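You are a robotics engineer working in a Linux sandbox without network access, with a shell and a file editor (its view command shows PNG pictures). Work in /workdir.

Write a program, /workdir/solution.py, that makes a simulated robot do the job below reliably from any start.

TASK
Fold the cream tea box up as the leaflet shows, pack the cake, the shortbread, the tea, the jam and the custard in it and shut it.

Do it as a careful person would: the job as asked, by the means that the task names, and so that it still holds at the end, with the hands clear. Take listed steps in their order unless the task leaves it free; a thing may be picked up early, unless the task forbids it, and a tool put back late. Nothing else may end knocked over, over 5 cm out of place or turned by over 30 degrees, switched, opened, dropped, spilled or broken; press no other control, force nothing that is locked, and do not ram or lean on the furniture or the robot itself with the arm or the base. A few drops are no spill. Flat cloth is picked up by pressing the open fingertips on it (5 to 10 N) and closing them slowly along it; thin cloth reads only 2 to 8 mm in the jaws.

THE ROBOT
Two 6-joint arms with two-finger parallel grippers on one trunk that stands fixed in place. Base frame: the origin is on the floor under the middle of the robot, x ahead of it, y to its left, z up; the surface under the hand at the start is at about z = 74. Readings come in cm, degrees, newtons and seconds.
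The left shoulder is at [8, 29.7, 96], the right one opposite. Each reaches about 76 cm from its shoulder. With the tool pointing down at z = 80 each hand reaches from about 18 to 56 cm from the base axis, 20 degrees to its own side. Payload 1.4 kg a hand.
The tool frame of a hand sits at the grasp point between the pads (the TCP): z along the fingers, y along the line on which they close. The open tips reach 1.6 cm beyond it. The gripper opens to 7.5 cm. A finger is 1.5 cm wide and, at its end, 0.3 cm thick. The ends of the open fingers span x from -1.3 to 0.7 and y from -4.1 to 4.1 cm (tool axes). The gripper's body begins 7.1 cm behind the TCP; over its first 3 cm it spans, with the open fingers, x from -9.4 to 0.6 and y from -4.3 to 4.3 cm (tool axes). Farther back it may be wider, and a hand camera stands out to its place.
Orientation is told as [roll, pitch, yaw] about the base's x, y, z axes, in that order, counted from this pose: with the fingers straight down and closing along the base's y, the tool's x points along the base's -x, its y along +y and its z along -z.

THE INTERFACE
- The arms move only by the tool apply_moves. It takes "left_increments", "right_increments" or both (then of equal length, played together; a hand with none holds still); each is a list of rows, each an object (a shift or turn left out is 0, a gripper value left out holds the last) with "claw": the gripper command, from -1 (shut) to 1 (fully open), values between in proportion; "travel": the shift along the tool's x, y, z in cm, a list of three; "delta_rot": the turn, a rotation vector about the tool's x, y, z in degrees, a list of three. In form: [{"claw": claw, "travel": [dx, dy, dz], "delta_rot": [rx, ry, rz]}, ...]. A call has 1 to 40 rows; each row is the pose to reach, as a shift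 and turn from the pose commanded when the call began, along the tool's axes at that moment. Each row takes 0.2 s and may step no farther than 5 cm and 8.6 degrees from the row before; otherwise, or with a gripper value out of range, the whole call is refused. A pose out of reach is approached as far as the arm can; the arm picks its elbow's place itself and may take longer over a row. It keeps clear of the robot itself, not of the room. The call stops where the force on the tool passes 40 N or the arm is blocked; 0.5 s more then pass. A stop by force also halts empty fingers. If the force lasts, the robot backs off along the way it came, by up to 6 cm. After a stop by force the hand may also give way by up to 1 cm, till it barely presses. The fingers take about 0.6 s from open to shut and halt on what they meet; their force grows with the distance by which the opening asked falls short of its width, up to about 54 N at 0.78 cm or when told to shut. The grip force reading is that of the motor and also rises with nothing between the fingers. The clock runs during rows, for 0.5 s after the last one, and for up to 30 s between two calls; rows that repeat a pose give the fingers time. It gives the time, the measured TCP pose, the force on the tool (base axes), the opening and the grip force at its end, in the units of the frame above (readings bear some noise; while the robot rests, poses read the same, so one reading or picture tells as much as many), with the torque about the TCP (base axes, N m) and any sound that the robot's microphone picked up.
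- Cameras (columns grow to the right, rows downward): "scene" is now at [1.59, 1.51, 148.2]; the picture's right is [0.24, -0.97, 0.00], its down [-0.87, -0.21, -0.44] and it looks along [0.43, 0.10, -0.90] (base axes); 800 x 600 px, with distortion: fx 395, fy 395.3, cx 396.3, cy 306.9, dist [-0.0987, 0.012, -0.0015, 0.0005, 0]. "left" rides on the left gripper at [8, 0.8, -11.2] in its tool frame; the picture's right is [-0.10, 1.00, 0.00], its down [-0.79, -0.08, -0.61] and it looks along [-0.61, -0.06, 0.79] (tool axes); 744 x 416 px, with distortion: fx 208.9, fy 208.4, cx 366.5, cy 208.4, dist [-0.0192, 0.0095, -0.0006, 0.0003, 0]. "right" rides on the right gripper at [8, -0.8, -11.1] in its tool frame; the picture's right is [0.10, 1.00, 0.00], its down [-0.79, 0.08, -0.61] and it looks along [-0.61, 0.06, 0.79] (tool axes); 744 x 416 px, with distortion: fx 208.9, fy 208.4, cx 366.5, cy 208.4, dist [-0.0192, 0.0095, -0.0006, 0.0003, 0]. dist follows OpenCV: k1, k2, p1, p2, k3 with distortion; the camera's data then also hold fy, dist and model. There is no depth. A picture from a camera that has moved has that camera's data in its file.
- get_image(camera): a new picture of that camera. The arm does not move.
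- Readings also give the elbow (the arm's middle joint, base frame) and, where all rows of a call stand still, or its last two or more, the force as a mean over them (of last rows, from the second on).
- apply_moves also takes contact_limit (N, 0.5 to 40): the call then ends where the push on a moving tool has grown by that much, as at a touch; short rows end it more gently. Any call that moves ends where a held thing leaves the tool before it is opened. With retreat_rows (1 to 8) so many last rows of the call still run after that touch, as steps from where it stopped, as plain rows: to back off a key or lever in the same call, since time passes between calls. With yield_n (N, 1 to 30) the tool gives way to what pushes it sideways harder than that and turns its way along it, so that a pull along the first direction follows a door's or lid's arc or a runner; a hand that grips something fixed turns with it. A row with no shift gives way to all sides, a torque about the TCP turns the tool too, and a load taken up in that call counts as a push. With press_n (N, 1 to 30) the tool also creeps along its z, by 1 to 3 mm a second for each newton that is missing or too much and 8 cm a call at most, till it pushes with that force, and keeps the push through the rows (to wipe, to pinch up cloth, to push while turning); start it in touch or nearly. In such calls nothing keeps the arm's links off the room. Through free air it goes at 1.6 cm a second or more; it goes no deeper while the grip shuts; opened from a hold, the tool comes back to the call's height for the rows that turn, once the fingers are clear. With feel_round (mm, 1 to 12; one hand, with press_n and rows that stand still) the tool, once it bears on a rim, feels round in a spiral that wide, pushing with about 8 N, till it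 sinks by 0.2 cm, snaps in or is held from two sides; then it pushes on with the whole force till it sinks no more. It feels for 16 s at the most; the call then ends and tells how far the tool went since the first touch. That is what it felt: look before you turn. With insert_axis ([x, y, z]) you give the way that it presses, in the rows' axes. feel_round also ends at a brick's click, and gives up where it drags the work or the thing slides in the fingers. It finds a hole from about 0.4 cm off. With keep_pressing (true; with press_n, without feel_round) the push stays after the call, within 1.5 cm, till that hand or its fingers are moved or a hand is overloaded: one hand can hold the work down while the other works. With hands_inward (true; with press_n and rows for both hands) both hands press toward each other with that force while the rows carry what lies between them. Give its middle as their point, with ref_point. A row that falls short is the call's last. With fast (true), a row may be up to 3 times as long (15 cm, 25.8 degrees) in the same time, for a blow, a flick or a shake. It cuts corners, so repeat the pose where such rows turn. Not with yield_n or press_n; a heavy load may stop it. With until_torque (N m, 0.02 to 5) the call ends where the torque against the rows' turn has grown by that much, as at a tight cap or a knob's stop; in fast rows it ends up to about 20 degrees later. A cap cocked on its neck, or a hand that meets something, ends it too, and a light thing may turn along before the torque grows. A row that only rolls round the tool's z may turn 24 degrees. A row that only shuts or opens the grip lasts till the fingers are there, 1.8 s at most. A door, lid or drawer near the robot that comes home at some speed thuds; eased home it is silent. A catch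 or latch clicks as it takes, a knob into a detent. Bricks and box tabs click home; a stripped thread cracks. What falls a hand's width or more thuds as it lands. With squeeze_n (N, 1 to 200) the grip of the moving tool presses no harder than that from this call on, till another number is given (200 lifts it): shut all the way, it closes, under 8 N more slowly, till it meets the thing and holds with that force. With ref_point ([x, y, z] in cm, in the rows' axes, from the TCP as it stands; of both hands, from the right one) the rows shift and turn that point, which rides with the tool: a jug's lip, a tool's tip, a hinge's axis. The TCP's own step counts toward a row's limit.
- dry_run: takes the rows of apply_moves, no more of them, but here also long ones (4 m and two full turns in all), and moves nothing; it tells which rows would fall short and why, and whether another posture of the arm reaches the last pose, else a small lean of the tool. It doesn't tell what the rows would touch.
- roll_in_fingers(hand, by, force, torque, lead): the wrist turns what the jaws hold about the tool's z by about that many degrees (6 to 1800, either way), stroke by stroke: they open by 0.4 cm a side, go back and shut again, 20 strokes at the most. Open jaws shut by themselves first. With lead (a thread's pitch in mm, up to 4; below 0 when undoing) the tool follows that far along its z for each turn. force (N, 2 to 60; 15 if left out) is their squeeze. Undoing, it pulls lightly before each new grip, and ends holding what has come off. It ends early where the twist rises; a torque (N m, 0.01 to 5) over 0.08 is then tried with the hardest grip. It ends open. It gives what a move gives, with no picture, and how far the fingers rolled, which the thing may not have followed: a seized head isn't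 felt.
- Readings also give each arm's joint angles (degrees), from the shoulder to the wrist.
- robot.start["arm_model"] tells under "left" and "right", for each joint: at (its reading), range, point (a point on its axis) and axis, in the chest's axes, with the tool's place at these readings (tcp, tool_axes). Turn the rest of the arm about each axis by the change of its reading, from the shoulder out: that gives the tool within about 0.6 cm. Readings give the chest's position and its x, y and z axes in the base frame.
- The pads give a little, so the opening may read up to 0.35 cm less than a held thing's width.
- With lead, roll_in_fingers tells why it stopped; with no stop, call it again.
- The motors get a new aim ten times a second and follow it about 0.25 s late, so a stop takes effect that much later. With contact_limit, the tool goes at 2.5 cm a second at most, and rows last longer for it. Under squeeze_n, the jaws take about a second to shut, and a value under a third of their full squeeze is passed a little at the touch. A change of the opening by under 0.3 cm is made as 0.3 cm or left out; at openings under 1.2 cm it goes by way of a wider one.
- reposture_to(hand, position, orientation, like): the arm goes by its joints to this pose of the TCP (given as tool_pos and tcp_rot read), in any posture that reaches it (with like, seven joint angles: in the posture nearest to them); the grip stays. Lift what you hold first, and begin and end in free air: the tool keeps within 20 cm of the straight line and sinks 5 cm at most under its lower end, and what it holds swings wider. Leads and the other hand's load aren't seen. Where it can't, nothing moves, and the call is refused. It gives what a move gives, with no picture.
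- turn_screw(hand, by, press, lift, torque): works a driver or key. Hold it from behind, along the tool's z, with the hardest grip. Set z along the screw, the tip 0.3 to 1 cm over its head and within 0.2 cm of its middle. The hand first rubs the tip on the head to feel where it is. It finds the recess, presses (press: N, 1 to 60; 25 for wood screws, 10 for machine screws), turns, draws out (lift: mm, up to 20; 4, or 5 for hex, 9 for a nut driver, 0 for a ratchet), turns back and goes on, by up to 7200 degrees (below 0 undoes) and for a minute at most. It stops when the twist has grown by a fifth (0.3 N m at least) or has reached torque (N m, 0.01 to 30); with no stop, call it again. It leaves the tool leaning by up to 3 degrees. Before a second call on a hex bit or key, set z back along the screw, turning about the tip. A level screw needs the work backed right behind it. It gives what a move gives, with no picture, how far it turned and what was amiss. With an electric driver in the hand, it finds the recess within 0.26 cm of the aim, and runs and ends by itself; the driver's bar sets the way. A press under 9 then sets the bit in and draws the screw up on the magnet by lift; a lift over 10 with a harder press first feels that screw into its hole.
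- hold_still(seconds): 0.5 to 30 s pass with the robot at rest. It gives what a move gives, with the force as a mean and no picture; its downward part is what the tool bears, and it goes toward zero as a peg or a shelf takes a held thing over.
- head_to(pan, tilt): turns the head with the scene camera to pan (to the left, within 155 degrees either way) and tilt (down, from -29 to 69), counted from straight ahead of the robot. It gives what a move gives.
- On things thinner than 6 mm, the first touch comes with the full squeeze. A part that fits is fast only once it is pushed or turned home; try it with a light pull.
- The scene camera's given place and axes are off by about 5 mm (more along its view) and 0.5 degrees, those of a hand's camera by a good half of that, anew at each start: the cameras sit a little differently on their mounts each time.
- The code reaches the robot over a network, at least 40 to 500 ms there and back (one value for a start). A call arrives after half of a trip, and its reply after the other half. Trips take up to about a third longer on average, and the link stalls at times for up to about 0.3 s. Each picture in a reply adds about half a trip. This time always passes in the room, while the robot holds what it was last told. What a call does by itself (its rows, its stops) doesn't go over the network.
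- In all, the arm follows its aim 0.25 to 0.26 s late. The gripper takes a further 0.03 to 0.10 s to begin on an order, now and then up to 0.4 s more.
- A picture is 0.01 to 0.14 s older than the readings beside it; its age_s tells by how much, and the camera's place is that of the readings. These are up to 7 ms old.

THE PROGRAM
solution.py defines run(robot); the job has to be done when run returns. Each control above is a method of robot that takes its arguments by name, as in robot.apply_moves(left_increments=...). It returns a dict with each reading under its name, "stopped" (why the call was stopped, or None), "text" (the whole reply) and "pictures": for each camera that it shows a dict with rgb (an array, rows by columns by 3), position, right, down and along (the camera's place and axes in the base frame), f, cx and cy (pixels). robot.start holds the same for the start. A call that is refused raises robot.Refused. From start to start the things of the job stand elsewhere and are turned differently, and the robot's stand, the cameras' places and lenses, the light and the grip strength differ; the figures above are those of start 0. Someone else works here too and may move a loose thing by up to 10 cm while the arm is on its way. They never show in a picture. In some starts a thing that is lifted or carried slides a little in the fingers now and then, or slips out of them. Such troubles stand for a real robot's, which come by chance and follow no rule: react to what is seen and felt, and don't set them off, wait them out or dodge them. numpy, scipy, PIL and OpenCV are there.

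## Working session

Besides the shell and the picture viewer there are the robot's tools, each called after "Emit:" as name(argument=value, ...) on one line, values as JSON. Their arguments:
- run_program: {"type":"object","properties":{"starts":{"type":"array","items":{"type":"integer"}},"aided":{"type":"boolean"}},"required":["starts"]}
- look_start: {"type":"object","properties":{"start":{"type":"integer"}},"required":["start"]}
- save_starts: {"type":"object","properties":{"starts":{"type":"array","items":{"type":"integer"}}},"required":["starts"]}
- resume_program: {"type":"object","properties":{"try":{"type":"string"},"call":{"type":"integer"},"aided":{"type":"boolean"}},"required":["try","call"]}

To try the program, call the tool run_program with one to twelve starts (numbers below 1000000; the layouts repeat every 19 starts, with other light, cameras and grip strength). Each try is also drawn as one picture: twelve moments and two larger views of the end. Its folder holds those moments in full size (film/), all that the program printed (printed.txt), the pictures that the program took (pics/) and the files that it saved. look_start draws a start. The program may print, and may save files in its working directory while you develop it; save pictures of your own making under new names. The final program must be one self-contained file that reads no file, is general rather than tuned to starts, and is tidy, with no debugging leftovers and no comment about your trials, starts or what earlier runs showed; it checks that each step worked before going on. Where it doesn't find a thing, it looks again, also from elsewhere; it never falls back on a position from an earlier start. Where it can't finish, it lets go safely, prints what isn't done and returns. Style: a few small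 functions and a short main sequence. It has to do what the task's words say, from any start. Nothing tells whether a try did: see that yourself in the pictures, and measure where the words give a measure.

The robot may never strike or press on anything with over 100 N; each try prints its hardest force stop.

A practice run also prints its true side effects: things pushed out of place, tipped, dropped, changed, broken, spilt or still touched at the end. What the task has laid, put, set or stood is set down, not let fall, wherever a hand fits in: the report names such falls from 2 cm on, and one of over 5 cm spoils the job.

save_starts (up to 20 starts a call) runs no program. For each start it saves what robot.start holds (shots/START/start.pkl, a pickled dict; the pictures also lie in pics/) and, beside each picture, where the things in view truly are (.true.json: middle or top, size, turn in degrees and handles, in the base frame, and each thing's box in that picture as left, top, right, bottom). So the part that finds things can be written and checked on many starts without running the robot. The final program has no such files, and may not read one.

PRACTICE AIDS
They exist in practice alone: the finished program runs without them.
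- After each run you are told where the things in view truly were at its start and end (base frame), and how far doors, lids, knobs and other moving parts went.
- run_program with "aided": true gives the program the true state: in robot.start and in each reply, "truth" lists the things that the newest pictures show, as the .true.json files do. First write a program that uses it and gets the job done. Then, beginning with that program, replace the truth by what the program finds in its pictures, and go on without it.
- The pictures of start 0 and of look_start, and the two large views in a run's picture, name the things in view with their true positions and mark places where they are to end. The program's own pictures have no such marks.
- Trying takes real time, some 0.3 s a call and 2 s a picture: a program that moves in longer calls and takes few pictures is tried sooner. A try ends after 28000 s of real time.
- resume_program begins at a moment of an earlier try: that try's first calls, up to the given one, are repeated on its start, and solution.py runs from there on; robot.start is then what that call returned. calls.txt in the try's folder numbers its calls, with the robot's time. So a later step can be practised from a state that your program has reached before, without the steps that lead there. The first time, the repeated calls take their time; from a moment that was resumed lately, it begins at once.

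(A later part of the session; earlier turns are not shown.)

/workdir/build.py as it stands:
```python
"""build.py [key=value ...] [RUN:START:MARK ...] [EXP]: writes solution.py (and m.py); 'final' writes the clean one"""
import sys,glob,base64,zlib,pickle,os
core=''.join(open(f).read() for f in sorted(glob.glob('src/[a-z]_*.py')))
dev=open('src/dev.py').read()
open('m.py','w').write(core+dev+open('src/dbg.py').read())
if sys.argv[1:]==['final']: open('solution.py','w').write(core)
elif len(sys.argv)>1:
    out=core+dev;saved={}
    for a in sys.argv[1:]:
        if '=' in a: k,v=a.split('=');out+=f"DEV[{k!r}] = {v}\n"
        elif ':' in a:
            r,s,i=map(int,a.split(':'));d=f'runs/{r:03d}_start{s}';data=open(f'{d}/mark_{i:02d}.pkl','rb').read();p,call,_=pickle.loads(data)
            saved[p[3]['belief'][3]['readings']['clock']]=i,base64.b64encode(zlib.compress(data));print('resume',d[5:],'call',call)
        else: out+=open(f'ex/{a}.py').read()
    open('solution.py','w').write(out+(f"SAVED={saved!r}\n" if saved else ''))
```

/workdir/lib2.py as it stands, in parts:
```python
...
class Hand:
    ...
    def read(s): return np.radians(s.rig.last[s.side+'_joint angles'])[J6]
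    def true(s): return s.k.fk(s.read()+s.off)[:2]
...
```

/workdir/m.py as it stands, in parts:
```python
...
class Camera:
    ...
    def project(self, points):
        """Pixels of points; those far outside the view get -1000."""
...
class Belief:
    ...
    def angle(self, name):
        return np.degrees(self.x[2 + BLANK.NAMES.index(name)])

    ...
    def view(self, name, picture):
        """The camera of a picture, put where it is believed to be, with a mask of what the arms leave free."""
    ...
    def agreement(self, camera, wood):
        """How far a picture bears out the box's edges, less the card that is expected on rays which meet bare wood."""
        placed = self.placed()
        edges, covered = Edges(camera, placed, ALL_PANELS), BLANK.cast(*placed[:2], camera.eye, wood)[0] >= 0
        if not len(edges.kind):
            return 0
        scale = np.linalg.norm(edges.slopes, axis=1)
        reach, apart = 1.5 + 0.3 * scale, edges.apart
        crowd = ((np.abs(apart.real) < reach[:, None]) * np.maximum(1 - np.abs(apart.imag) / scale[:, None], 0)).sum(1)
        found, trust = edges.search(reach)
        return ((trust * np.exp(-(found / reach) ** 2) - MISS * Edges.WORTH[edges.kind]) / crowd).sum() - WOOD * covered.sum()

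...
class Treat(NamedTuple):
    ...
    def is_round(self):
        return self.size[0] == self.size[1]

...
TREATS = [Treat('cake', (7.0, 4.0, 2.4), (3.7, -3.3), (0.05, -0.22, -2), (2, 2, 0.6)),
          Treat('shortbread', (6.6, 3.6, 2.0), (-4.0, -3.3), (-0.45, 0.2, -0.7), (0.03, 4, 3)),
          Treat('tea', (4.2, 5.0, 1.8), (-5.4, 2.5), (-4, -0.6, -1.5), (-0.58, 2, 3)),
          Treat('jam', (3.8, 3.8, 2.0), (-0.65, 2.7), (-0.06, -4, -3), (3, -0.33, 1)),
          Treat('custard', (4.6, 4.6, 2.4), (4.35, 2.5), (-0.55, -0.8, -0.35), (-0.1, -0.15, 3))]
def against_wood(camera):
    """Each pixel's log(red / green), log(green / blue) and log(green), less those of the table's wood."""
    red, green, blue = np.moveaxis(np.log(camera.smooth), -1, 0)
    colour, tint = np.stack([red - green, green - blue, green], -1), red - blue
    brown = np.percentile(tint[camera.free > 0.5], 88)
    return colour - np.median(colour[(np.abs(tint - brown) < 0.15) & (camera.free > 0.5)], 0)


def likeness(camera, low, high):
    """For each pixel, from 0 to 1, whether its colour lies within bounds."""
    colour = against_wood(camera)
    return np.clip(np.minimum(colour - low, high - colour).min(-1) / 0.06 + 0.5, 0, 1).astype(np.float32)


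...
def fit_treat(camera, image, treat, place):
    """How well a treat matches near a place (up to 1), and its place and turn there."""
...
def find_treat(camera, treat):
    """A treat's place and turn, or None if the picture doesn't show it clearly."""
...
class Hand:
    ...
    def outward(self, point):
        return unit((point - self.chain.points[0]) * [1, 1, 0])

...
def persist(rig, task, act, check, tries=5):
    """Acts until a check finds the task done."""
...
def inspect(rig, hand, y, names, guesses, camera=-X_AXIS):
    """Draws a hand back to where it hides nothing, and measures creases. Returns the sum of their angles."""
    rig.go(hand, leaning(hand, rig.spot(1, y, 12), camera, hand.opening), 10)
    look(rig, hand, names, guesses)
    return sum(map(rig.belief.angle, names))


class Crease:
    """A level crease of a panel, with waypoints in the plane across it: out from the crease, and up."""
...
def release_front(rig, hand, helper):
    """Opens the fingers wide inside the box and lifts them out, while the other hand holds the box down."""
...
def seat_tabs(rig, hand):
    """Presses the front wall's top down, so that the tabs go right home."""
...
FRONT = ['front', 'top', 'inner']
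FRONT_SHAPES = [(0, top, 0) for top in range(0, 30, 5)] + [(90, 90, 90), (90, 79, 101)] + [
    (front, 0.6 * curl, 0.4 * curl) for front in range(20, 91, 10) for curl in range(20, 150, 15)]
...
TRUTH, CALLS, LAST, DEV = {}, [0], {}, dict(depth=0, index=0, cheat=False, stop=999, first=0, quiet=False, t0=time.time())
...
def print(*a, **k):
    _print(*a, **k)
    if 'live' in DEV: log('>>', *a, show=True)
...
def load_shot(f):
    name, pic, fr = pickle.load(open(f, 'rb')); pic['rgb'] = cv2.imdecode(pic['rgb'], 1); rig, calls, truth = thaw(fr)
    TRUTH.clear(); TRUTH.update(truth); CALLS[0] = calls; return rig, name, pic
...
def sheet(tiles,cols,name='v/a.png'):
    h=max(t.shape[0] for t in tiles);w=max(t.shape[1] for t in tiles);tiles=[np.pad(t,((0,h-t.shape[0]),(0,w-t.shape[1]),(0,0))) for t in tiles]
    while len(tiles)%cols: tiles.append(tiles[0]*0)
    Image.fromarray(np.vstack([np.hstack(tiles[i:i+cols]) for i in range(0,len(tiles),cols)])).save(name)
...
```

```bash
cd /workdir; cat > ed.py <<'EOF'
def sub(f,a,b):
    f={'a':'a_geo','b':'b_see','c':'c_move','d':'d_prep','e':'e_fold','f':'f_pack','g':'g_main'}.get(f,f);f=f'/workdir/src/{f}.py'
    s=open(f).read(); assert s.count(a)==1,(f,s.count(a),a); open(f,'w').write(s.replace(a,b))
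EOF
python3 - <<'EOF'
from ed import sub
sub('d','''            for pitch, roll in itertools.product(np.radians(range(-24, 53, 4)), np.radians(range(-20, 21, 4))):
''','''            for pitch, roll in np.radians(list(itertools.product(range(-24, 53, 3), rolls))):
''')
sub('d','''    out = hand.outward(point)
    for heading in range(0, 360, 15 if treat.is_round() else 180):
''','''    out = hand.outward(point)
    headings, rolls = (range(0, 360, 15), [0]) if treat.is_round() else ((0, 180), range(-21, 22, 3))
    for heading in headings:
''')
sub('e','''    belief, hand, clicks, scoops = rig.belief, rig.left, rig.clicks, itertools.count()

    def slope():
        return sum(map(belief.angle, FRONT))
''','''    belief, hand, scoops, rig.clicks = rig.belief, rig.left, itertools.count(), 0

    def slope():
        return sum(map(belief.angle, FRONT))

    def stands():
        return inspect(rig, hand, 16, FRONT, FRONT_SHAPES) > 220 and belief.angle('front') > 84
''')
sub('e','''        release_front(rig, hand, rig.right)

    persist(rig, 'lock the front wall', act, lambda: inspect(rig, hand, 16, FRONT, FRONT_SHAPES) > 245, 9)
    persist(rig, 'seat the tabs', lambda: seat_tabs(rig, hand),
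            lambda: inspect(rig, hand, 16, FRONT, FRONT_SHAPES) > 245 and rig.clicks > clicks, 3)
''','''        release_front(rig, hand, rig.right)
        if stands():
            seat_tabs(rig, hand)

    persist(rig, 'lock the front wall', act, lambda: stands() and rig.clicks, 10)
''')
sub('e','''    crease, clicks, hand.opening = Crease(rig, 'front'), rig.clicks, 0
''','''    crease, clicks, hand.opening = Crease(rig, 'front'), rig.clicks, 0
''')
EOF
grep -l "left the tool" runs/07[12]*/steps.log; grep -h "left the tool" runs/07[12]*/steps.log | awk '{print $3}' | sort | uniq -c; python3 build.py cheat=0
```

```text
runs/072_start10/steps.log
runs/072_start2/steps.log
runs/072_start3/steps.log
      6 roll_front+25
      1 tuck_flap+18
```

Emit:
run_program(starts=[19,20,22,23,26,6,8,11], aided=true)

```text
start 19: the program ran to its end; ended at 308 s after 227 calls; force stops 0; side effects: none; picture: runs/075_start19/film.png
truly, at the start (base frame, cm): cream tea box middle [34.6, -9.9, 74.1], turned -153.0 degrees; cake middle [31.2, 29.9, 75.2], turned 89.0 degrees; cream tea box inside top [34.7, -10.1, 74.3], turned -153.0 degrees; shortbread middle [32.8, 17.8, 75.0], turned 20.0 degrees; tea middle [40.6, 28.5, 74.9], turned -159.0 degrees; jam middle [34.2, 39.2, 75.0], turned -42.0 degrees; custard middle [20.8, 15.1, 75.2], turned -172.0 degrees; cream tea box front wall middle [29.7, -0.3, 74.1], turned to -0.0 degrees (shut 90.0, open 0.0); cream tea box wall top middle [28.3, 2.4, 74.1], turned to -0.0 degrees (shut 90.0, open 0.0); cream tea box inner wall middle [27.0, 5.0, 74.1], turned to -0.0 degrees (shut 90.0, open 0.0); cream tea box right front ear middle [18.8, -6.0, 74.1], turned to -0.0 degrees (shut 90.0, open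 0.0); cream tea box right side middle [23.7, -15.5, 74.1], turned to 0.0 degrees (shut 90.0, open 0.0); cream tea box left front ear middle [40.7, 5.2, 74.1], turned to -0.0 degrees (shut 90.0, open 0.0); cream tea box left side middle [45.6, -4.3, 74.1], turned to 0.0 degrees (shut 90.0, open 0.0); cream tea box back wall middle [39.6, -19.6, 74.1], turned to -0.0 degrees (shut 90.0, open 0.0); cream tea box right back ear middle [28.6, -25.1, 74.1], turned to 0.0 degrees (shut 90.0, open 0.0)
truly, at the end (base frame, cm): cream tea box middle [34.6, -9.9, 74.1], turned -153.0 degrees; cake middle [31.2, 29.9, 75.2], turned 89.0 degrees; cream tea box inside top [34.7, -10.1, 74.3], turned -153.0 degrees; shortbread middle [32.8, 17.8, 75.0], turned 20.0 degrees; tea middle [40.6, 28.5, 74.9], turned -159.0 degrees; jam middle [34.2, 39.2, 75.0], turned -42.0 degrees; custard middle [20.8, 15.1, 75.2], turned -172.0 degrees; cream tea box inner wall middle [27.0, 5.0, 74.1], turned to -0.0 degrees (shut 90.0, open 0.0); cream tea box left front ear middle [40.7, 5.2, 74.1], turned to -0.0 degrees (shut 90.0, open 0.0); cream tea box right lid wing middle [34.4, -34.2, 74.1], turned to 0.0 degrees (shut 90.0, open 0.0); cream tea box wall top middle [28.3, 2.4, 74.1], turned to -0.0 degrees (shut 90.0, open 0.0); cream tea box front wall middle [29.7, -0.3, 74.1], turned to -0.0 degrees (shut 90.0, open 0.0); cream tea box right back ear middle [28.6, -25.1, 74.1], turned to 0.0 degrees (shut 90.0, open 0.0); cream tea box lid flap middle [48.7, -37.5, 74.1], turned to 0.0 degrees (shut 90.0, open 0.0); cream tea box lid middle [44.2, -28.8, 74.1], turned to 0.0 degrees (shut 90.0, open 0.0); cream tea box right front ear middle [18.8, -6.0, 74.1], turned to -0.0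 degrees (shut 90.0, open 0.0)
truly, parts that move: cream tea box front wall turns from 90 (shut) to 0 (open) degrees: -0 at the start, -0 to -0 on the way, -0 at the end; cream tea box wall top turns from 90 (shut) to 0 (open) degrees: -0 at the start, -0 to -0 on the way, -0 at the end; cream tea box inner wall turns from 90 (shut) to 0 (open) degrees: -0 at the start, -0 to -0 on the way, -0 at the end; cream tea box right front ear turns from 90 (shut) to 0 (open) degrees: -0 at the start, -0 to -0 on the way, -0 at the end; cream tea box right side turns from 90 (shut) to 0 (open) degrees: 0 at the start, 0 to 0 on the way, 0 at the end; cream tea box left front ear turns from 90 (shut) to 0 (open) degrees: -0 at the start, -0 to -0 on the way, -0 at the end; cream tea box left side turns from 90 (shut) to 0 (open) degrees: 0 at the start, 0 to 0 on the way, 0 at the end; cream tea box back wall turns from 90 (shut) to 0 (open) degrees: -0 at the start, -0 to -0 on the way, -0 at the end
Stopped while trying to set the custard aside: the custard is not where it was seen
Stopped while trying to set the custard aside: the custard is not where it was seen
Stopped while trying to set the custard aside: the custard is not where it was seen
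Stopped while trying to set the custard aside: the custard is not where it was seen
Stopped while trying to set the custard aside: the custard is not where it was seen
Gave up: could not set the custard aside. Not done: get ready, fold tray, crease lid, pack, shut

start 20: the program ran to its end; ended at 463 s after 256 calls; force stops 0; side effects: none; picture: runs/075_start20/film.png
truly, at the start (base frame, cm): cream tea box middle [33.1, -22.9, 74.1], turned 177.0 degrees; cake middle [52.2, -2.5, 75.2], turned -24.0 degrees; cream tea box inside top [33.1, -23.1, 74.3], turned 177.0 degrees; shortbread middle [36.6, 24.0, 75.0], turned -44.0 degrees; tea middle [21.9, 7.5, 74.9], turned -141.0 degrees; jam middle [31.8, 7.8, 75.0], turned -10.0 degrees; custard middle [41.8, 1.2, 75.2], turned -22.0 degrees; cream tea box front wall middle [33.6, -12.1, 74.1], turned to -0.0 degrees (shut 90.0, open 0.0); cream tea box inner wall middle [33.9, -6.2, 74.1], turned to -0.0 degrees (shut 90.0, open 0.0); cream tea box wall top middle [33.8, -9.1, 74.1], turned to -0.0 degrees (shut 90.0, open 0.0); cream tea box right front ear middle [21.3, -11.6, 74.1], turned to -0.0 degrees (shut 90.0, open 0.0); cream tea box right side middle [20.8, -22.3, 74.1], turned to 0.0 degrees (shut 90.0, open 0.0); cream tea box left front ear middle [45.9, -12.8, 74.1], turned to -0.0 degrees (shut 90.0, open 0.0); cream tea box left side middle [45.4, -23.5, 74.1], turned to 0.0 degrees (shut 90.0, open 0.0); cream tea box back wall middle [32.5, -33.7, 74.1], turned to -0.0 degrees (shut 90.0, open 0.0); cream tea box right back ear middle [20.3, -33.1, 74.1], turned to 0.0 degrees (shut 90.0, open 0.0)
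truly, at the end (base frame, cm): cream tea box middle [33.1, -22.9, 74.1], turned 177.0 degrees; cake middle [52.2, -2.5, 75.2], turned -24.0 degrees; cream tea box inside top [33.1, -23.1, 74.3], turned 177.0 degrees; shortbread middle [36.6, 24.0, 75.0], turned -44.0 degrees; tea middle [29.2, 30.7, 74.9], turned -87.0 degrees; jam middle [42.6, 31.0, 75.0], turned 33.0 degrees; custard middle [46.2, 22.0, 75.2], turned 10.0 degrees; cream tea box right lid wing middle [20.8, -43.8, 74.1], turned to 0.0 degrees (shut 90.0, open 0.0); cream tea box lid middle [32.0, -44.0, 74.1], turned to 0.0 degrees (shut 90.0, open 0.0); cream tea box lid flap middle [31.6, -53.9, 74.1], turned to 0.0 degrees (shut 90.0, open 0.0); cream tea box right back ear middle [20.3, -33.1, 74.1], turned to 0.0 degrees (shut 90.0, open 0.0); cream tea box back wall middle [32.5, -33.7, 74.1], turned to -0.0 degrees (shut 90.0, open 0.0); cream tea box left lid wing middle [43.3, -44.9, 74.1], turned to 0.0 degrees (shut 90.0, open 0.0); cream tea box right side middle [20.8, -22.3, 74.1], turned to 0.0 degrees (shut 90.0, open 0.0); cream tea box left back ear middle [44.8, -34.3, 74.1], turned to 0.0 degrees (shut 90.0, open 0.0); cream tea box left side middle [45.4, -23.5, 74.1], turned to 0.0 degrees (shut 90.0, open 0.0)
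truly, parts that move: cream tea box front wall turns from 90 (shut) to 0 (open) degrees: -0 at the start, -0 to -0 on the way, -0 at the end; cream tea box inner wall turns from 90 (shut) to 0 (open) degrees: -0 at the start, -0 to -0 on the way, -0 at the end; cream tea box wall top turns from 90 (shut) to 0 (open) degrees: -0 at the start, -0 to -0 on the way, -0 at the end; cream tea box right front ear turns from 90 (shut) to 0 (open) degrees: -0 at the start, -0 to -0 on the way, -0 at the end; cream tea box right side turns from 90 (shut) to 0 (open) degrees: 0 at the start, 0 to 0 on the way, 0 at the end; cream tea box left front ear turns from 90 (shut) to 0 (open) degrees: -0 at the start, -0 to -0 on the way, -0 at the end; cream tea box left side turns from 90 (shut) to 0 (open) degrees: 0 at the start, 0 to 0 on the way, 0 at the end; cream tea box back wall turns from 90 (shut) to 0 (open) degrees: -0 at the start, -0 to -0 on the way, -0 at the end
Stopped while trying to set the cake aside: the cake is not where it was seen
Stopped while trying to set the cake aside: the cake is not where it was seen
Stopped while trying to set the cake aside: the cake is not where it was seen
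Stopped while trying to set the cake aside: the cake is not where it was seen
Stopped while trying to set the cake aside: the cake is not where it was seen
Gave up: could not set the cake aside. Not done: get ready, fold tray, crease lid, pack, shut

start 22: the program ran to its end; ended at 1424 s after 764 calls; force stops 0; side effects: none; picture: runs/075_start22/film.png
truly, at the start (base frame, cm): cream tea box middle [38.4, -22.6, 74.1], turned -161.0 degrees; cake middle [43.0, 5.7, 75.2], turned -70.0 degrees; cream tea box inside top [38.4, -22.8, 74.3], turned -161.0 degrees; shortbread middle [47.1, 22.6, 75.0], turned 122.0 degrees; tea middle [32.4, 3.3, 74.9], turned 110.0 degrees; jam middle [26.5, 11.3, 75.0], turned -34.0 degrees; custard middle [58.4, -11.4, 75.2], turned -180.0 degrees; cream tea box right side middle [26.8, -26.7, 74.1], turned to 0.0 degrees (shut 90.0, open 0.0); cream tea box front wall middle [34.8, -12.4, 74.1], turned to -0.0 degrees (shut 90.0, open 0.0); cream tea box right front ear middle [23.2, -16.6, 74.1], turned to -0.0 degrees (shut 90.0, open 0.0); cream tea box wall top middle [33.8, -9.6, 74.1], turned to -0.0 degrees (shut 90.0, open 0.0); cream tea box back wall middle [42.0, -32.8, 74.1], turned to -0.0 degrees (shut 90.0, open 0.0); cream tea box inner wall middle [32.8, -6.8, 74.1], turned to -0.0 degrees (shut 90.0, open 0.0); cream tea box right back ear middle [30.4, -36.9, 74.1], turned to 0.0 degrees (shut 90.0, open 0.0); cream tea box left side middle [50.0, -18.5, 74.1], turned to 0.0 degrees (shut 90.0, open 0.0); cream tea box left front ear middle [46.4, -8.4, 74.1], turned to -0.0 degrees (shut 90.0, open 0.0)
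truly, at the end (base frame, cm): cream tea box middle [36.4, 0.6, 74.1], turned 178.0 degrees; cream tea box right front ear middle [29.9, 8.7, 76.8], turned to 89.6 degrees (shut 90.0, open 0.0); cream tea box wall top middle [36.6, 8.4, 79.5], turned to 89.9 degrees (shut 90.0, open 0.0); cream tea box front wall middle [36.6, 8.8, 76.8], turned to 89.5 degrees (shut 90.0, open 0.0); cream tea box inner wall middle [36.6, 8.0, 76.8], turned to 89.3 degrees (shut 90.0, open 0.0); cream tea box lid flap middle [36.6, 7.6, 77.3], turned to 88.7 degrees (shut 90.0, open 0.0)
truly, parts that move: cream tea box right side turns from 90 (shut) to 0 (open) degrees: 0 at the start, 0 to 148.9 on the way, 89.2 at the end; cream tea box front wall turns from 90 (shut) to 0 (open) degrees: -0 at the start, -0.1 to 90.5 on the way, 89.5 at the end; cream tea box right front ear turns from 90 (shut) to 0 (open) degrees: -0 at the start, -31 to 154.1 on the way, 89.6 at the end; cream tea box wall top turns from 90 (shut) to 0 (open) degrees: -0 at the start, -0 to 98.1 on the way, 89.9 at the end; cream tea box back wall turns from 90 (shut) to 0 (open) degrees: -0 at the start, -1.5 to 90.7 on the way, 88.6 at the end; cream tea box inner wall turns from 90 (shut) to 0 (open) degrees: -0 at the start, -1.3 to 106.8 on the way, 89.3 at the end; cream tea box right back ear turns from 90 (shut) to 0 (open) degrees: 0 at the start, -31.5 to 163.2 on the way, 89.8 at the end; cream tea box left side turns from 90 (shut) to 0 (open) degrees: 0 at the start, 0 to 146.3 on the way, 89.2 at the end
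Stopped while rolling the front wall over: the two walls are not together between the fingers
The box is folded, packed and shut.

start 23: the program ran to its end; ended at 1295 s after 614 calls; force stops 1, the hardest at 40 N; side effects: none; picture: runs/075_start23/film.png
truly, at the start (base frame, cm): cream tea box middle [32.5, -9.1, 74.1], turned 147.0 degrees; cake middle [25.2, 30.5, 75.2], turned -166.0 degrees; cream tea box inside top [32.4, -9.2, 74.3], turned 147.0 degrees; shortbread middle [46.8, 20.2, 75.0], turned 110.0 degrees; tea middle [25.9, 16.0, 74.9], turned 123.0 degrees; jam middle [38.4, 17.5, 75.0], turned 0.0 degrees; custard middle [43.0, 36.0, 75.2], turned 102.0 degrees; cream tea box right side middle [22.2, -2.3, 74.1], turned to 0.0 degrees (shut 90.0, open 0.0); cream tea box right front ear middle [28.1, 6.7, 74.1], turned to -0.0 degrees (shut 90.0, open 0.0); cream tea box front wall middle [38.4, 0.0, 74.1], turned to -0.0 degrees (shut 90.0, open 0.0); cream tea box wall top middle [40.1, 2.5, 74.1], turned to -0.0 degrees (shut 90.0, open 0.0); cream tea box right back ear middle [16.3, -11.4, 74.1], turned to 0.0 degrees (shut 90.0, open 0.0); cream tea box inner wall middle [41.7, 5.0, 74.1], turned to -0.0 degrees (shut 90.0, open 0.0); cream tea box back wall middle [26.6, -18.1, 74.1], turned to -0.0 degrees (shut 90.0, open 0.0); cream tea box left side middle [42.8, -15.8, 74.1], turned to 0.0 degrees (shut 90.0, open 0.0); cream tea box left front ear middle [48.7, -6.8, 74.1], turned to -0.0 degrees (shut 90.0, open 0.0)
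truly, at the end (base frame, cm): cream tea box middle [37.9, -8.0, 74.2], turned -176.0 degrees; cake middle [29.3, 29.5, 75.2], turned -179.0 degrees; cream tea box inside top [37.9, -8.2, 74.3], turned -176.0 degrees; shortbread middle [46.8, 20.2, 75.0], turned 110.0 degrees; tea middle [29.0, 36.7, 74.9], turned 109.0 degrees; jam middle [38.5, 23.3, 75.0], turned 98.0 degrees; custard middle [43.0, 36.0, 75.2], turned 102.0 degrees; cream tea box inner wall middle [36.9, 4.5, 78.5], turned to 70.1 degrees (shut 90.0, open 0.0); cream tea box right back ear middle [31.5, -15.9, 77.0], turned to 98.0 degrees (shut 90.0, open 0.0); cream tea box wall top middle [36.8, 5.4, 75.9], turned to 30.4 degrees (shut 90.0, open 0.0); cream tea box back wall middle [38.7, -18.8, 74.1], turned to -0.0 degrees (shut 90.0, open 0.0); cream tea box left back ear middle [45.2, -14.8, 76.8], turned to 98.6 degrees (shut 90.0, open 0.0); cream tea box right side middle [28.0, -8.8, 76.8], turned to 85.9 degrees (shut 90.0, open 0.0); cream tea box front wall middle [37.0, 2.7, 74.9], turned to 16.8 degrees (shut 90.0, open 0.0); cream tea box left front ear middle [44.0, 0.3, 76.8], turned to 90.1 degrees (shut 90.0, open 0.0); cream tea box right front ear middle [30.3, -0.4, 77.0], turned to 82.6 degrees (shut 90.0, open 0.0)
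truly, parts that move: cream tea box right side turns from 90 (shut) to 0 (open) degrees: 0 at the start, 0 to 143.2 on the way, 85.9 at the end; cream tea box right front ear turns from 90 (shut) to 0 (open) degrees: -0 at the start, -14.9 to 147.1 on the way, 82.6 at the end; cream tea box front wall turns from 90 (shut) to 0 (open) degrees: -0 at the start, -0 to 90.6 on the way, 16.8 at the end; cream tea box wall top turns from 90 (shut) to 0 (open) degrees: -0 at the start, -1.6 to 60.5 on the way, 30.4 at the end; cream tea box right back ear turns from 90 (shut) to 0 (open) degrees: 0 at the start, -15.1 to 164.6 on the way, 98 at the end; cream tea box inner wall turns from 90 (shut) to 0 (open) degrees: -0 at the start, -0 to 126.2 on the way, 70.1 at the end; cream tea box back wall turns from 90 (shut) to 0 (open) degrees: -0 at the start, -1.8 to 2.6 on the way, -0 at the end; cream tea box left side turns from 90 (shut) to 0 (open) degrees: 0 at the start, 0 to 149.7 on the way, 89.6 at the end
Stopped while trying to lock the front wall: stopped in row 2 (left hand): the force on the tool passed its limit at 40 N (the readings are from after the stop); the commanded pose is now the measured one
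Stopped while rolling the front wall over: stopped in row 4 (left hand): the arm was blocked; the commanded pose is now the measured one
Stopped while rolling the front wall over: the two walls are not together between the fingers
Stopped while rolling the front wall over: the two walls are not together between the fingers
Stopped while rolling the front wall over: the two walls are not together between the fingers
Stopped while rolling the front wall over: the two walls are not together between the fingers
Stopped while rolling the front wall over: the two walls are not together between the fingers
Stopped while rolling the front wall over: the two walls are not together between the fingers
Stopped while rolling the front wall over: the two walls are not together between the fingers
Gave up: could not lock the front wall. Not done: fold tray, crease lid, pack, shut

start 26: the program ran to its end; ended at 1566 s after 841 calls; force stops 1, the hardest at 40 N; side effects: none; picture: runs/075_start26/film.png
truly, at the start (base frame, cm): cream tea box middle [48.2, -12.0, 74.1], turned 176.0 degrees; cake middle [52.2, 27.4, 75.2], turned 39.0 degrees; cream tea box inside top [48.2, -12.2, 74.3], turned 176.0 degrees; shortbread middle [61.7, 10.5, 75.0], turned 109.0 degrees; tea middle [34.5, 14.9, 74.9], turned 125.0 degrees; jam middle [43.3, 13.2, 75.0], turned 170.0 degrees; custard middle [32.3, 23.3, 75.2], turned 76.0 degrees; cream tea box right side middle [35.9, -11.1, 74.1], turned to 0.0 degrees (shut 90.0, open 0.0); cream tea box right front ear middle [36.7, -0.4, 74.1], turned to -0.0 degrees (shut 90.0, open 0.0); cream tea box right back ear middle [35.1, -21.8, 74.1], turned to 0.0 degrees (shut 90.0, open 0.0); cream tea box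 right lid wing middle [35.4, -32.6, 74.1], turned to 0.0 degrees (shut 90.0, open 0.0); cream tea box front wall middle [49.0, -1.2, 74.1], turned to -0.0 degrees (shut 90.0, open 0.0); cream tea box inner wall middle [49.4, 4.7, 74.1], turned to -0.0 degrees (shut 90.0, open 0.0); cream tea box back wall middle [47.4, -22.8, 74.1], turned to -0.0 degrees (shut 90.0, open 0.0); cream tea box wall top middle [49.2, 1.8, 74.1], turned to -0.0 degrees (shut 90.0, open 0.0); cream tea box lid middle [46.6, -33.1, 74.1], turned to 0.0 degrees (shut 90.0, open 0.0)
truly, at the end (base frame, cm): cream tea box middle [36.4, 0.9, 74.1], turned -180.0 degrees; cream tea box wall top middle [36.4, 8.8, 79.5], turned to 80.7 degrees (shut 90.0, open 0.0); cream tea box front wall middle [36.4, 9.1, 76.8], turned to 89.5 degrees (shut 90.0, open 0.0)
truly, parts that move: cream tea box right side turns from 90 (shut) to 0 (open) degrees: 0 at the start, 0 to 148.1 on the way, 89.6 at the end; cream tea box right front ear turns from 90 (shut) to 0 (open) degrees: -0 at the start, -27.8 to 155.1 on the way, 89.6 at the end; cream tea box right back ear turns from 90 (shut) to 0 (open) degrees: 0 at the start, -28 to 163.2 on the way, 89.5 at the end; cream tea box right lid wing turns from 90 (shut) to 0 (open) degrees: 0 at the start, 0 to 167.3 on the way, 99.9 at the end; cream tea box front wall turns from 90 (shut) to 0 (open) degrees: -0 at the start, -0.1 to 90.5 on the way, 89.5 at the end; cream tea box inner wall turns from 90 (shut) to 0 (open) degrees: -0 at the start, -1.3 to 110.4 on the way, 98.4 at the end; cream tea box back wall turns from 90 (shut) to 0 (open) degrees: -0 at the start, -1.5 to 90.7 on the way, 87.6 at the end; cream tea box wall top turns from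 90 (shut) to 0 (open) degrees: -0 at the start, -0 to 98.1 on the way, 80.7 at the end
Stopped while trying to set the tea aside: out of reach
Stopped while trying to lock the front wall: stopped in row 2 (left hand): the force on the tool passed its limit at 40 N (the readings are from after the stop); the commanded pose is now the measured one
Stopped while trying to fold the right wing: stopped in row 2 (right hand): the arm was blocked (hand on something outside); the commanded pose is now the measured one
The box is folded, packed and shut.

start 6: the program ran to its end; ended at 1426 s after 711 calls; force stops 0; side effects: none; picture: runs/075_start6/film.png
truly, at the start (base frame, cm): cream tea box middle [41.8, -16.9, 74.1], turned 175.0 degrees; cake middle [59.2, 16.5, 75.2], turned -120.0 degrees; cream tea box inside top [41.7, -17.1, 74.3], turned 175.0 degrees; shortbread middle [54.1, 6.3, 75.0], turned 3.0 degrees; tea middle [46.9, 18.9, 74.9], turned -174.0 degrees; jam middle [38.0, 13.2, 75.0], turned 6.0 degrees; custard middle [50.8, 12.2, 75.2], turned -87.0 degrees; cream tea box right side middle [29.5, -15.8, 74.1], turned to 0.0 degrees (shut 90.0, open 0.0); cream tea box right front ear middle [30.5, -5.1, 74.1], turned to -0.0 degrees (shut 90.0, open 0.0); cream tea box right back ear middle [28.5, -26.5, 74.1], turned to 0.0 degrees (shut 90.0, open 0.0); cream tea box front wall middle [42.8, -6.1, 74.1], turned to -0.0 degrees (shut 90.0, open 0.0); cream tea box wall top middle [43.0, -3.2, 74.1], turned to -0.0 degrees (shut 90.0, open 0.0); cream tea box back wall middle [40.8, -27.7, 74.1], turned to -0.0 degrees (shut 90.0, open 0.0); cream tea box inner wall middle [43.3, -0.2, 74.1], turned to -0.0 degrees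 (shut 90.0, open 0.0); cream tea box right lid wing middle [28.6, -37.3, 74.1], turned to 0.0 degrees (shut 90.0, open 0.0); cream tea box left side middle [54.0, -18.0, 74.1], turned to 0.0 degrees (shut 90.0, open 0.0)
truly, at the end (base frame, cm): cream tea box middle [36.1, 1.1, 74.1], turned 179.0 degrees; cream tea box wall top middle [36.2, 9.0, 79.5], turned to 88.3 degrees (shut 90.0, open 0.0); cream tea box front wall middle [36.2, 9.3, 76.8], turned to 89.5 degrees (shut 90.0, open 0.0); cream tea box lid flap middle [36.2, 8.1, 77.8], turned to 89.0 degrees (shut 90.0, open 0.0); cream tea box inner wall middle [36.2, 8.6, 76.9], turned to 90.9 degrees (shut 90.0, open 0.0)
truly, parts that move: cream tea box right side turns from 90 (shut) to 0 (open) degrees: 0 at the start, 0 to 150.2 on the way, 90.1 at the end; cream tea box right front ear turns from 90 (shut) to 0 (open) degrees: -0 at the start, -36.4 to 151.8 on the way, 89.6 at the end; cream tea box right back ear turns from 90 (shut) to 0 (open) degrees: 0 at the start, -36.8 to 164.5 on the way, 89.8 at the end; cream tea box front wall turns from 90 (shut) to 0 (open) degrees: -0 at the start, -0.1 to 90.5 on the way, 89.5 at the end; cream tea box wall top turns from 90 (shut) to 0 (open) degrees: -0 at the start, -0 to 98.2 on the way, 88.3 at the end; cream tea box back wall turns from 90 (shut) to 0 (open) degrees: -0 at the start, -2 to 90.7 on the way, 87.5 at the end; cream tea box inner wall turns from 90 (shut) to 0 (open) degrees: -0 at the start, -0.8 to 111 on the way, 90.9 at the end; cream tea box right lid wing turns from 90 (shut) to 0 (open) degrees: 0 at the start, 0 to 161.4 on the way, 96.2 at the end
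Stopped while trying to set the shortbread aside: out of reach
The box is folded, packed and shut.

start 8: the program ran to its end; ended at 1325 s after 694 calls; force stops 0; side effects: none; picture: runs/075_start8/film.png
truly, at the start (base frame, cm): cream tea box middle [34.8, -15.5, 74.1], turned -175.0 degrees; cake middle [54.5, 5.1, 75.2], turned 113.0 degrees; cream tea box inside top [34.9, -15.7, 74.3], turned -175.0 degrees; shortbread middle [42.7, 30.0, 75.0], turned 24.0 degrees; tea middle [54.8, 31.1, 74.9], turned 157.0 degrees; jam middle [39.7, 21.8, 75.0], turned 95.0 degrees; custard middle [35.4, 13.8, 75.2], turned 66.0 degrees; cream tea box right front ear middle [21.6, -6.0, 74.1], turned to -0.0 degrees (shut 90.0, open 0.0); cream tea box front wall middle [33.8, -4.7, 74.1], turned to -0.0 degrees (shut 90.0, open 0.0); cream tea box wall top middle [33.6, -1.8, 74.1], turned to -0.0 degrees (shut 90.0, open 0.0); cream tea box right side middle [22.6, -16.7, 74.1], turned to -0.0 degrees (shut 90.0, open 0.0); cream tea box inner wall middle [33.3, 1.2, 74.1], turned to -0.0 degrees (shut 90.0, open 0.0); cream tea box left front ear middle [46.1, -3.7, 74.1], turned to -0.0 degrees (shut 90.0, open 0.0); cream tea box right back ear middle [23.6, -27.4, 74.1], turned to 0.0 degrees (shut 90.0, open 0.0); cream tea box back wall middle [35.9, -26.3, 74.1], turned to -0.0 degrees (shut 90.0, open 0.0); cream tea box left side middle [47.1, -14.4, 74.1], turned to 0.0 degrees (shut 90.0, open 0.0)
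truly, at the end (base frame, cm): cream tea box middle [37.4, 1.6, 74.1], turned 178.0 degrees; cream tea box right front ear middle [30.9, 9.7, 76.8], turned to 89.6 degrees (shut 90.0, open 0.0); cream tea box wall top middle [37.6, 9.5, 79.5], turned to 89.3 degrees (shut 90.0, open 0.0); cream tea box front wall middle [37.7, 9.8, 76.8], turned to 89.5 degrees (shut 90.0, open 0.0); cream tea box inner wall middle [37.6, 9.1, 76.9], turned to 89.9 degrees (shut 90.0, open 0.0); cream tea box lid flap middle [37.6, 8.7, 77.4], turned to 87.9 degrees (shut 90.0, open 0.0)
truly, parts that move: cream tea box right front ear turns from 90 (shut) to 0 (open) degrees: -0 at the start, -8.2 to 153.1 on the way, 89.6 at the end; cream tea box front wall turns from 90 (shut) to 0 (open) degrees: -0 at the start, -0.1 to 90.8 on the way, 89.5 at the end; cream tea box wall top turns from 90 (shut) to 0 (open) degrees: -0 at the start, -0 to 98.2 on the way, 89.3 at the end; cream tea box right side turns from 90 (shut) to 0 (open) degrees: -0 at the start, -0 to 140.1 on the way, 89.3 at the end; cream tea box inner wall turns from 90 (shut) to 0 (open) degrees: -0 at the start, -0.8 to 111.1 on the way, 89.9 at the end; cream tea box left front ear turns from 90 (shut) to 0 (open) degrees: -0 at the start, -67.1 to 159.7 on the way, 89.6 at the end; cream tea box right back ear turns from 90 (shut) to 0 (open) degrees: 0 at the start, -8.4 to 167.5 on the way, 89.6 at the end; cream tea box back wall turns from 90 (shut) to 0 (open) degrees: -0 at the start, -2 to 90.7 on the way, 87.6 at the end
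Stopped while trying to set the cake aside: out of reach
The box is folded, packed and shut.

start 11: the program ran to its end; ended at 1325 s after 778 calls; force stops 1, the hardest at 40 N; side effects: none; picture: runs/075_start11/film.png
truly, at the start (base frame, cm): cream tea box middle [40.7, -27.3, 74.1], turned 164.0 degrees; cake middle [35.2, 6.7, 75.2], turned 151.0 degrees; cream tea box inside top [40.6, -27.4, 74.3], turned 164.0 degrees; shortbread middle [56.6, 3.1, 75.0], turned 117.0 degrees; tea middle [30.9, -2.9, 74.9], turned -91.0 degrees; jam middle [40.1, 17.2, 75.0], turned 150.0 degrees; custard middle [49.4, 2.5, 75.2], turned 7.0 degrees; cream tea box right side middle [28.8, -23.9, 74.1], turned to 0.0 degrees (shut 90.0, open 0.0); cream tea box right front ear middle [31.8, -13.6, 74.1], turned to -0.0 degrees (shut 90.0, open 0.0); cream tea box right back ear middle [25.9, -34.2, 74.1], turned to 0.0 degrees (shut 90.0, open 0.0); cream tea box front wall middle [43.7, -16.9, 74.1], turned to -0.0 degrees (shut 90.0, open 0.0); cream tea box back wall middle [37.7, -37.7, 74.1], turned to -0.0 degrees (shut 90.0, open 0.0); cream tea box wall top middle [44.5, -14.0, 74.1], turned to -0.0 degrees (shut 90.0, open 0.0); cream tea box inner wall middle [45.3, -11.2, 74.1], turned to -0.0 degrees (shut 90.0, open 0.0); cream tea box right lid wing middle [24.0, -44.8, 74.1], turned to 0.0 degrees (shut 90.0, open 0.0); cream tea box left side middle [52.5, -30.7, 74.1], turned to 0.0 degrees (shut 90.0, open 0.0)
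truly, at the end (base frame, cm): cream tea box middle [36.3, 3.0, 74.1], turned 179.0 degrees; cream tea box right front ear middle [29.7, 11.0, 76.8], turned to 89.6 degrees (shut 90.0, open 0.0); cream tea box wall top middle [36.5, 10.9, 79.5], turned to 89.8 degrees (shut 90.0, open 0.0); cream tea box front wall middle [36.5, 11.2, 76.8], turned to 89.5 degrees (shut 90.0, open 0.0); cream tea box lid flap middle [36.5, 10.0, 77.9], turned to 89.2 degrees (shut 90.0, open 0.0); cream tea box inner wall middle [36.5, 10.5, 76.8], turned to 89.4 degrees (shut 90.0, open 0.0)
truly, parts that move: cream tea box right side turns from 90 (shut) to 0 (open) degrees: 0 at the start, 0 to 147.4 on the way, 89.3 at the end; cream tea box right front ear turns from 90 (shut) to 0 (open) degrees: -0 at the start, -27 to 154.4 on the way, 89.6 at the end; cream tea box right back ear turns from 90 (shut) to 0 (open) degrees: 0 at the start, -27.4 to 164.9 on the way, 89.4 at the end; cream tea box front wall turns from 90 (shut) to 0 (open) degrees: -0 at the start, -0.1 to 90.5 on the way, 89.5 at the end; cream tea box back wall turns from 90 (shut) to 0 (open) degrees: -0 at the start, -1.4 to 90.7 on the way, 87.5 at the end; cream tea box wall top turns from 90 (shut) to 0 (open) degrees: -0 at the start, -0 to 98.1 on the way, 89.8 at the end; cream tea box inner wall turns from 90 (shut) to 0 (open) degrees: -0 at the start, -0.5 to 109.2 on the way, 89.4 at the end; cream tea box right lid wing turns from 90 (shut) to 0 (open) degrees: 0 at the start, 0 to 162.3 on the way, 96.7 at the end
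Stopped while trying to fold the right side: stopped in row 2 (right hand): the force on the tool passed its limit at 40 N (the readings are from after the stop); the commanded pose is now the measured one
The box is folded, packed and shut.
```

```bash
cd /workdir; python3 s.py 75 | cut -c1-250
```

```text
== 075_start6 end 711 t1426 real 1822 cpu 70 [36.1 1.1
 #5 set the shortbread aside c74: 
      !! 92 put+4 left hand out of reach: row 2 (row 2: the arm would meet the robot's body; short by 0.4 cm and 0.0 degrees)
     >> Stopped while trying to set the shortbread aside: out of reach
 #6 slide the box into place c117: [36.9 -11.5 -1.] | [36.8 -11.5 -1.]
 #14 lift_front_edge c170: top:4/2 | top:4/2 | top:7/6
 #24 lock the front wall c371: front:50/52 top:30/21 inner:4/13 | front:90/89 top:80/85 inner:99/57 | front:90/89 top:88/79 inner:91/101
 #42 shut the lid c675: back:88/87 lid:90/91 LBE:91/99
     >> The box is folded, packed and shut.
== 075_start8 end 694 t1324 real 1739 cpu 76 [37.4 1.6
 #5 set the cake aside c64: 
      !! 83 put+4 left hand out of reach: row 1 (row 1: the arm would meet the robot's body; short by 0.6 cm and 0.0 degrees)
     >> Stopped while trying to set the cake aside: out of reach
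 #6 slide the box into place c89: [37.8 -11. 1.] | [37.8 -11. 1.]
 #14 lift_front_edge c139: top:5/3 | top:7/4
 #24 lock the front wall c332: front:50/51 top:26/16 inner:4/8 | front:90/89 top:80/79 inner:99/101 | front:90/89 top:89/79 inner:90/101
 #29 fold the right wing c442: RW:9/10 | RW:22/24 | RW:95/92
 #42 shut the lid c660: back:88/87 lid:92/91 LBE:90/98
     >> The box is folded, packed and shut.
== 075_start11 end 778 t1325 real 1712 cpu 80 [36.3 3. 
 #6 slide the box into place c128: [37.1 -12.6 -2.] | [37.1 -10.9 1.] | [37.1 -10.9 1.]
 #16 fold the left side c213: LS:2?/2 LFE:0/0 LBE:0/-1 | LS:21?/20 LFE:0/0 LBE:0/-2 | LS:90?/93 LFE:-19/-15 LBE:-19/-18
 #18 fold the right side c275: RS:0?/1 RFE:1/0 RBE:0?/-1 | RS:16/17 RFE:1/1 RBE:0?/-1 | RS:88/88 RFE:-12/-13 RBE:-12?/-14
      !! 284 pry+12 stopped in row 2 (right hand): the force on the tool passed its limit at 40 N
     >> Stopped while trying to fold the right side: stopped in row 2 (right hand): the force on the tool passed its limit at 40 N (the readings are from a
 #24 lock the front wall c409: front:50/49 top:31/22 inner:3/15 | front:90/90 top:79/79 inner:100/101 | front:90/89 top:90/78 inner:89/101
 #42 shut the lid c737: back:88/87 lid:90/91 LBE:90/97
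     >> The box is folded, packed and shut.
== 075_start19 end 227 t308 real 247 cpu 14 [34.6 -9.9 
 #5 set the custard aside c27: 
     >> Stopped while trying to set the custard aside: the custard is not where it was seen
     >> Gave up: could not set the custard aside. Not done: get ready, fold tray, crease lid, pack, shut
== 075_start20 end 256 t462 real 363 cpu 28 [33.1 -22.9
 #5 set the cake aside c84: 
     >> Stopped while trying to set the cake aside: the cake is not where it was seen
     >> Gave up: could not set the cake aside. Not done: get ready, fold tray, crease lid, pack, shut
== 075_start22 end 764 t1424 real 1871 cpu 82 [36.4 0.6
 #6 slide the box into place c107: [36.7 -12.4 2.] | [36.7 -12.4 2.]
 #14 lift_front_edge c157: top:4/0 | top:5/2 | top:5/2
 #24 lock the front wall c365: front:50/51 top:31/20 inner:2/12 | front:52/52 top:55/64 inner:57/45 | front:52/52 top:55/65 inner:57/45 | front:90/90 top:80/79 inner:99/101 | front:90/89 top:90/78 inner:89/101
     >> Stopped while rolling the front wall over: the two walls are not together between the fingers
 #29 fold the right wing c509: RW:13/15 | RW:84/85 | RW:102/103
 #42 shut the lid c729: back:89/88 lid:91/92 LBE:90/98
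     >> The box is folded, packed and shut.
== 075_start23 end 614 t1295 real 1713 cpu 87 [37.9 -8.
 #6 slide the box into place c83: [35.4 -10.8 -7.] | [35.4 -11.2 -1.] | [35.4 -11.2 -1.]
 #14 lift_front_edge c163: top:-1/1 | top:-2/3 | top:-0/9 inner:13/0
 #16 fold the left side c198: top:0/9 inner:13/0 LS:9?/9 | top:0/10 inner:13/0 LS:18?/16 | top:0/10 inner:13/0 LS:89?/92
 #17 slide the box into place c249: top:0?/10 inner:13?/1 | top:0?/10 inner:13?/1
 #24 lock the front wall c409: front:50/51 top:1/12 inner:19/7 | front:52/52 top:33/62 inner:74/43 | front:52/53 top:34/62 inner:74/43 | front:52/53 top:33/62 inner:74/43 | front:24/21 top:33/64 inner:74/47 | front:24/21 top:33/64 inner:74/47 | front
      !! 448 release_front+7 stopped in row 2 (left hand): the force on the tool passed its limit at 40 N
     >> Stopped while trying to lock the front wall: stopped in row 2 (left hand): the force on the tool passed its limit at 40 N (the readings are from af
      !! 476 lock_tabs+10 stopped in row 4 (left hand): the arm was blocked
     >> Stopped while rolling the front wall over: stopped in row 4 (left hand): the arm was blocked; the commanded pose is now the measured one
     >> Stopped while rolling the front wall over: the two walls are not together between the fingers
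     >> Gave up: could not lock the front wall. Not done: fold tray, crease lid, pack, shut
== 075_start26 end 841 t1566 real 2075 cpu 87 [36.4 0.9
 #5 set the tea aside c25: 
      !! 40 put+4 left hand out of reach: row 1 (row 1: the arm would meet the robot's body; short by 0.5 cm and 0.0 degrees)
     >> Stopped while trying to set the tea aside: out of reach
 #6 slide the box into place c85: [38. -10.9 0.] | [38. -10.9 0.]
 #14 lift_front_edge c138: top:3/1 | top:3/2 | top:4/2
 #16 fold the left side c177: LS:3?/3 LFE:0/-0 LBE:0/-1 | LS:17?/15 LFE:0/0 LBE:0/-1 | LS:96?/98 LFE:-39/-31 LBE:-39/-36
 #24 lock the front wall c351: front:50/50 top:28/19 inner:2/13 | front:90/90 top:70/83 inner:108/56 | front:90/90 top:70/79 inner:108/101 | front:90/89 top:81/78 inner:98/101
      !! 421 release_front+7 stopped in row 2 (left hand): the force on the tool passed its limit at 40 N
     >> Stopped while trying to lock the front wall: stopped in row 2 (left hand): the force on the tool passed its limit at 40 N (the readings are from af
 #26 slide the box into place c430: top:81?/90 inner:98?/90 | top:81?/90 inner:98?/90
 #27 fold the flap c472: top:81/90 inner:98/90 flap:5/7 | top:81/90 inner:98/90 flap:6/8 | top:81/90 inner:98/90 flap:7/9 | top:81/90 inner:98/90 flap:11/12 | top:81/90 inner:98/90 flap:54/57
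 #29 fold the right wing c535: top:81?/90 inner:98/90 RW:0/4 | top:81?/90 inner:98/90 RW:10/12 | top:81/90 inner:98/90 RW:14?/16 | top:81?/90 inner:98/90 RW:100/97
      !! 573 crease_over+19 stopped in row 2 (right hand): the arm was blocked (hand on something outside)
     >> Stopped while trying to fold the right wing: stopped in row 2 (right hand): the arm was blocked (hand on something outside); the commanded pose is 
 #31 fold the left wing c625: top:81?/90 inner:98/90 LW:0?/1 | top:81?/90 inner:98/90 LW:3?/4 | top:81?/90 inner:98/90 LW:6?/7 | top:81?/90 inner:98/90 LW:19?/16 | top:81?/90 inner:98/90 LW:95?/98
 #42 shut the lid c807: top:81/90 inner:98/90 back:88/88
     >> The box is folded, packed and shut.
```

```bash
cd /workdir; cat > t20.py <<'EOF'
"""t20.py RUN_DIR treat calls: treat detection in saved shots, with picture"""
from m import *
import sys
d=sys.argv[1];t=next(t for t in TREATS if t.name==sys.argv[2]);tiles=[]
for c in sys.argv[3:]:
    f=glob.glob(f'runs/{d}/shot_{int(c):04d}_*.pkl')[0];rig,name,pic=load_shot(f);cam=rig.belief.view(name,pic)
    im=likeness(cam,t.low,t.high);true=np.array(TRUTH[t.name]['centre'])
    m_,p=fit_treat(cam,im,t,true[:2]);print(c,name,'true',true,'found',find_treat(cam,t),'at truth %.2f'%m_,p,'expected',rig.treats.get(t))
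    uv=cam.project(true+[0,0,t.size[2]/2]).astype(int);print('  colour',against_wood(cam)[uv[1]-3:uv[1]+4,uv[0]-3:uv[0]+4].reshape(-1,3).mean(0),t.low,t.high)
    a=(cam.rgb*(.6+.4*cam.free[...,None])).astype(np.uint8);b=np.repeat((im*255*(.5+.5*cam.free)).astype(np.uint8)[...,None],3,2)
    cv2.circle(b,tuple(uv),3,(255,0,0),-1);tiles+=[cv2.resize(x,(600,int(600*x.shape[0]/x.shape[1]))) for x in (a,b)]
sheet(tiles,2)
EOF
ls runs/075_start19/shot* | sed -n '8,14p'; ls runs/075_start20/shot* | awk -F_ '$3>=84' | head -5
```

```text
runs/075_start19/shot_0023_left.pkl
runs/075_start19/shot_0025_scene.pkl
runs/075_start19/shot_0027_left.pkl
runs/075_start19/shot_0031_left.pkl
runs/075_start19/shot_0033_scene.pkl
runs/075_start19/shot_0035_left.pkl
runs/075_start19/shot_0039_left.pkl
runs/075_start20/shot_0084_scene.pkl
runs/075_start20/shot_0090_left.pkl
runs/075_start20/shot_0092_scene.pkl
runs/075_start20/shot_0096_left.pkl
runs/075_start20/shot_0098_scene.pkl
```

```bash
cd /workdir; OMP_NUM_THREADS=1 python3 t20.py 075_start19 custard 25 27 31; cp v/a.png v/b.png; OMP_NUM_THREADS=1 python3 t20.py 075_start20 cake 84 90
```

```text
25 scene true [20.8 15.1 75.2] found None at truth 0.81 [21.24 14.98  1.57] expected None
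  colour [-0.28 -0.33  0.75] (-0.55, -0.8, -0.35) (-0.1, -0.15, 3)
27 left true [20.8 15.1 75.2] found [21.02 15.32  1.57] at truth 1.00 [21.04 15.34  1.57] expected None
  colour [-0.28 -0.32  0.66] (-0.55, -0.8, -0.35) (-0.1, -0.15, 3)
31 left true [20.8 15.1 75.2] found None at truth 1.00 [21.04 14.82  1.57] expected [21.02 15.32  1.57]
  colour [-0.28 -0.35  0.57] (-0.55, -0.8, -0.35) (-0.1, -0.15, 3)
84 scene true [52.2 -2.5 75.2] found [51.8  -3.6   2.65] at truth 0.82 [51.8  -3.62  2.65] expected [51.8  -3.64  2.65]
  colour [ 0.05 -0.05  0.04] (0.05, -0.22, -2) (2, 2, 0.6)
90 left true [52.2 -2.5 75.2] found None at truth 0.46 [52.16 -3.98  2.74] expected [51.8  -3.64  2.65]
  colour [ 0.05 -0.06  0.08] (0.05, -0.22, -2) (2, 2, 0.6)
```

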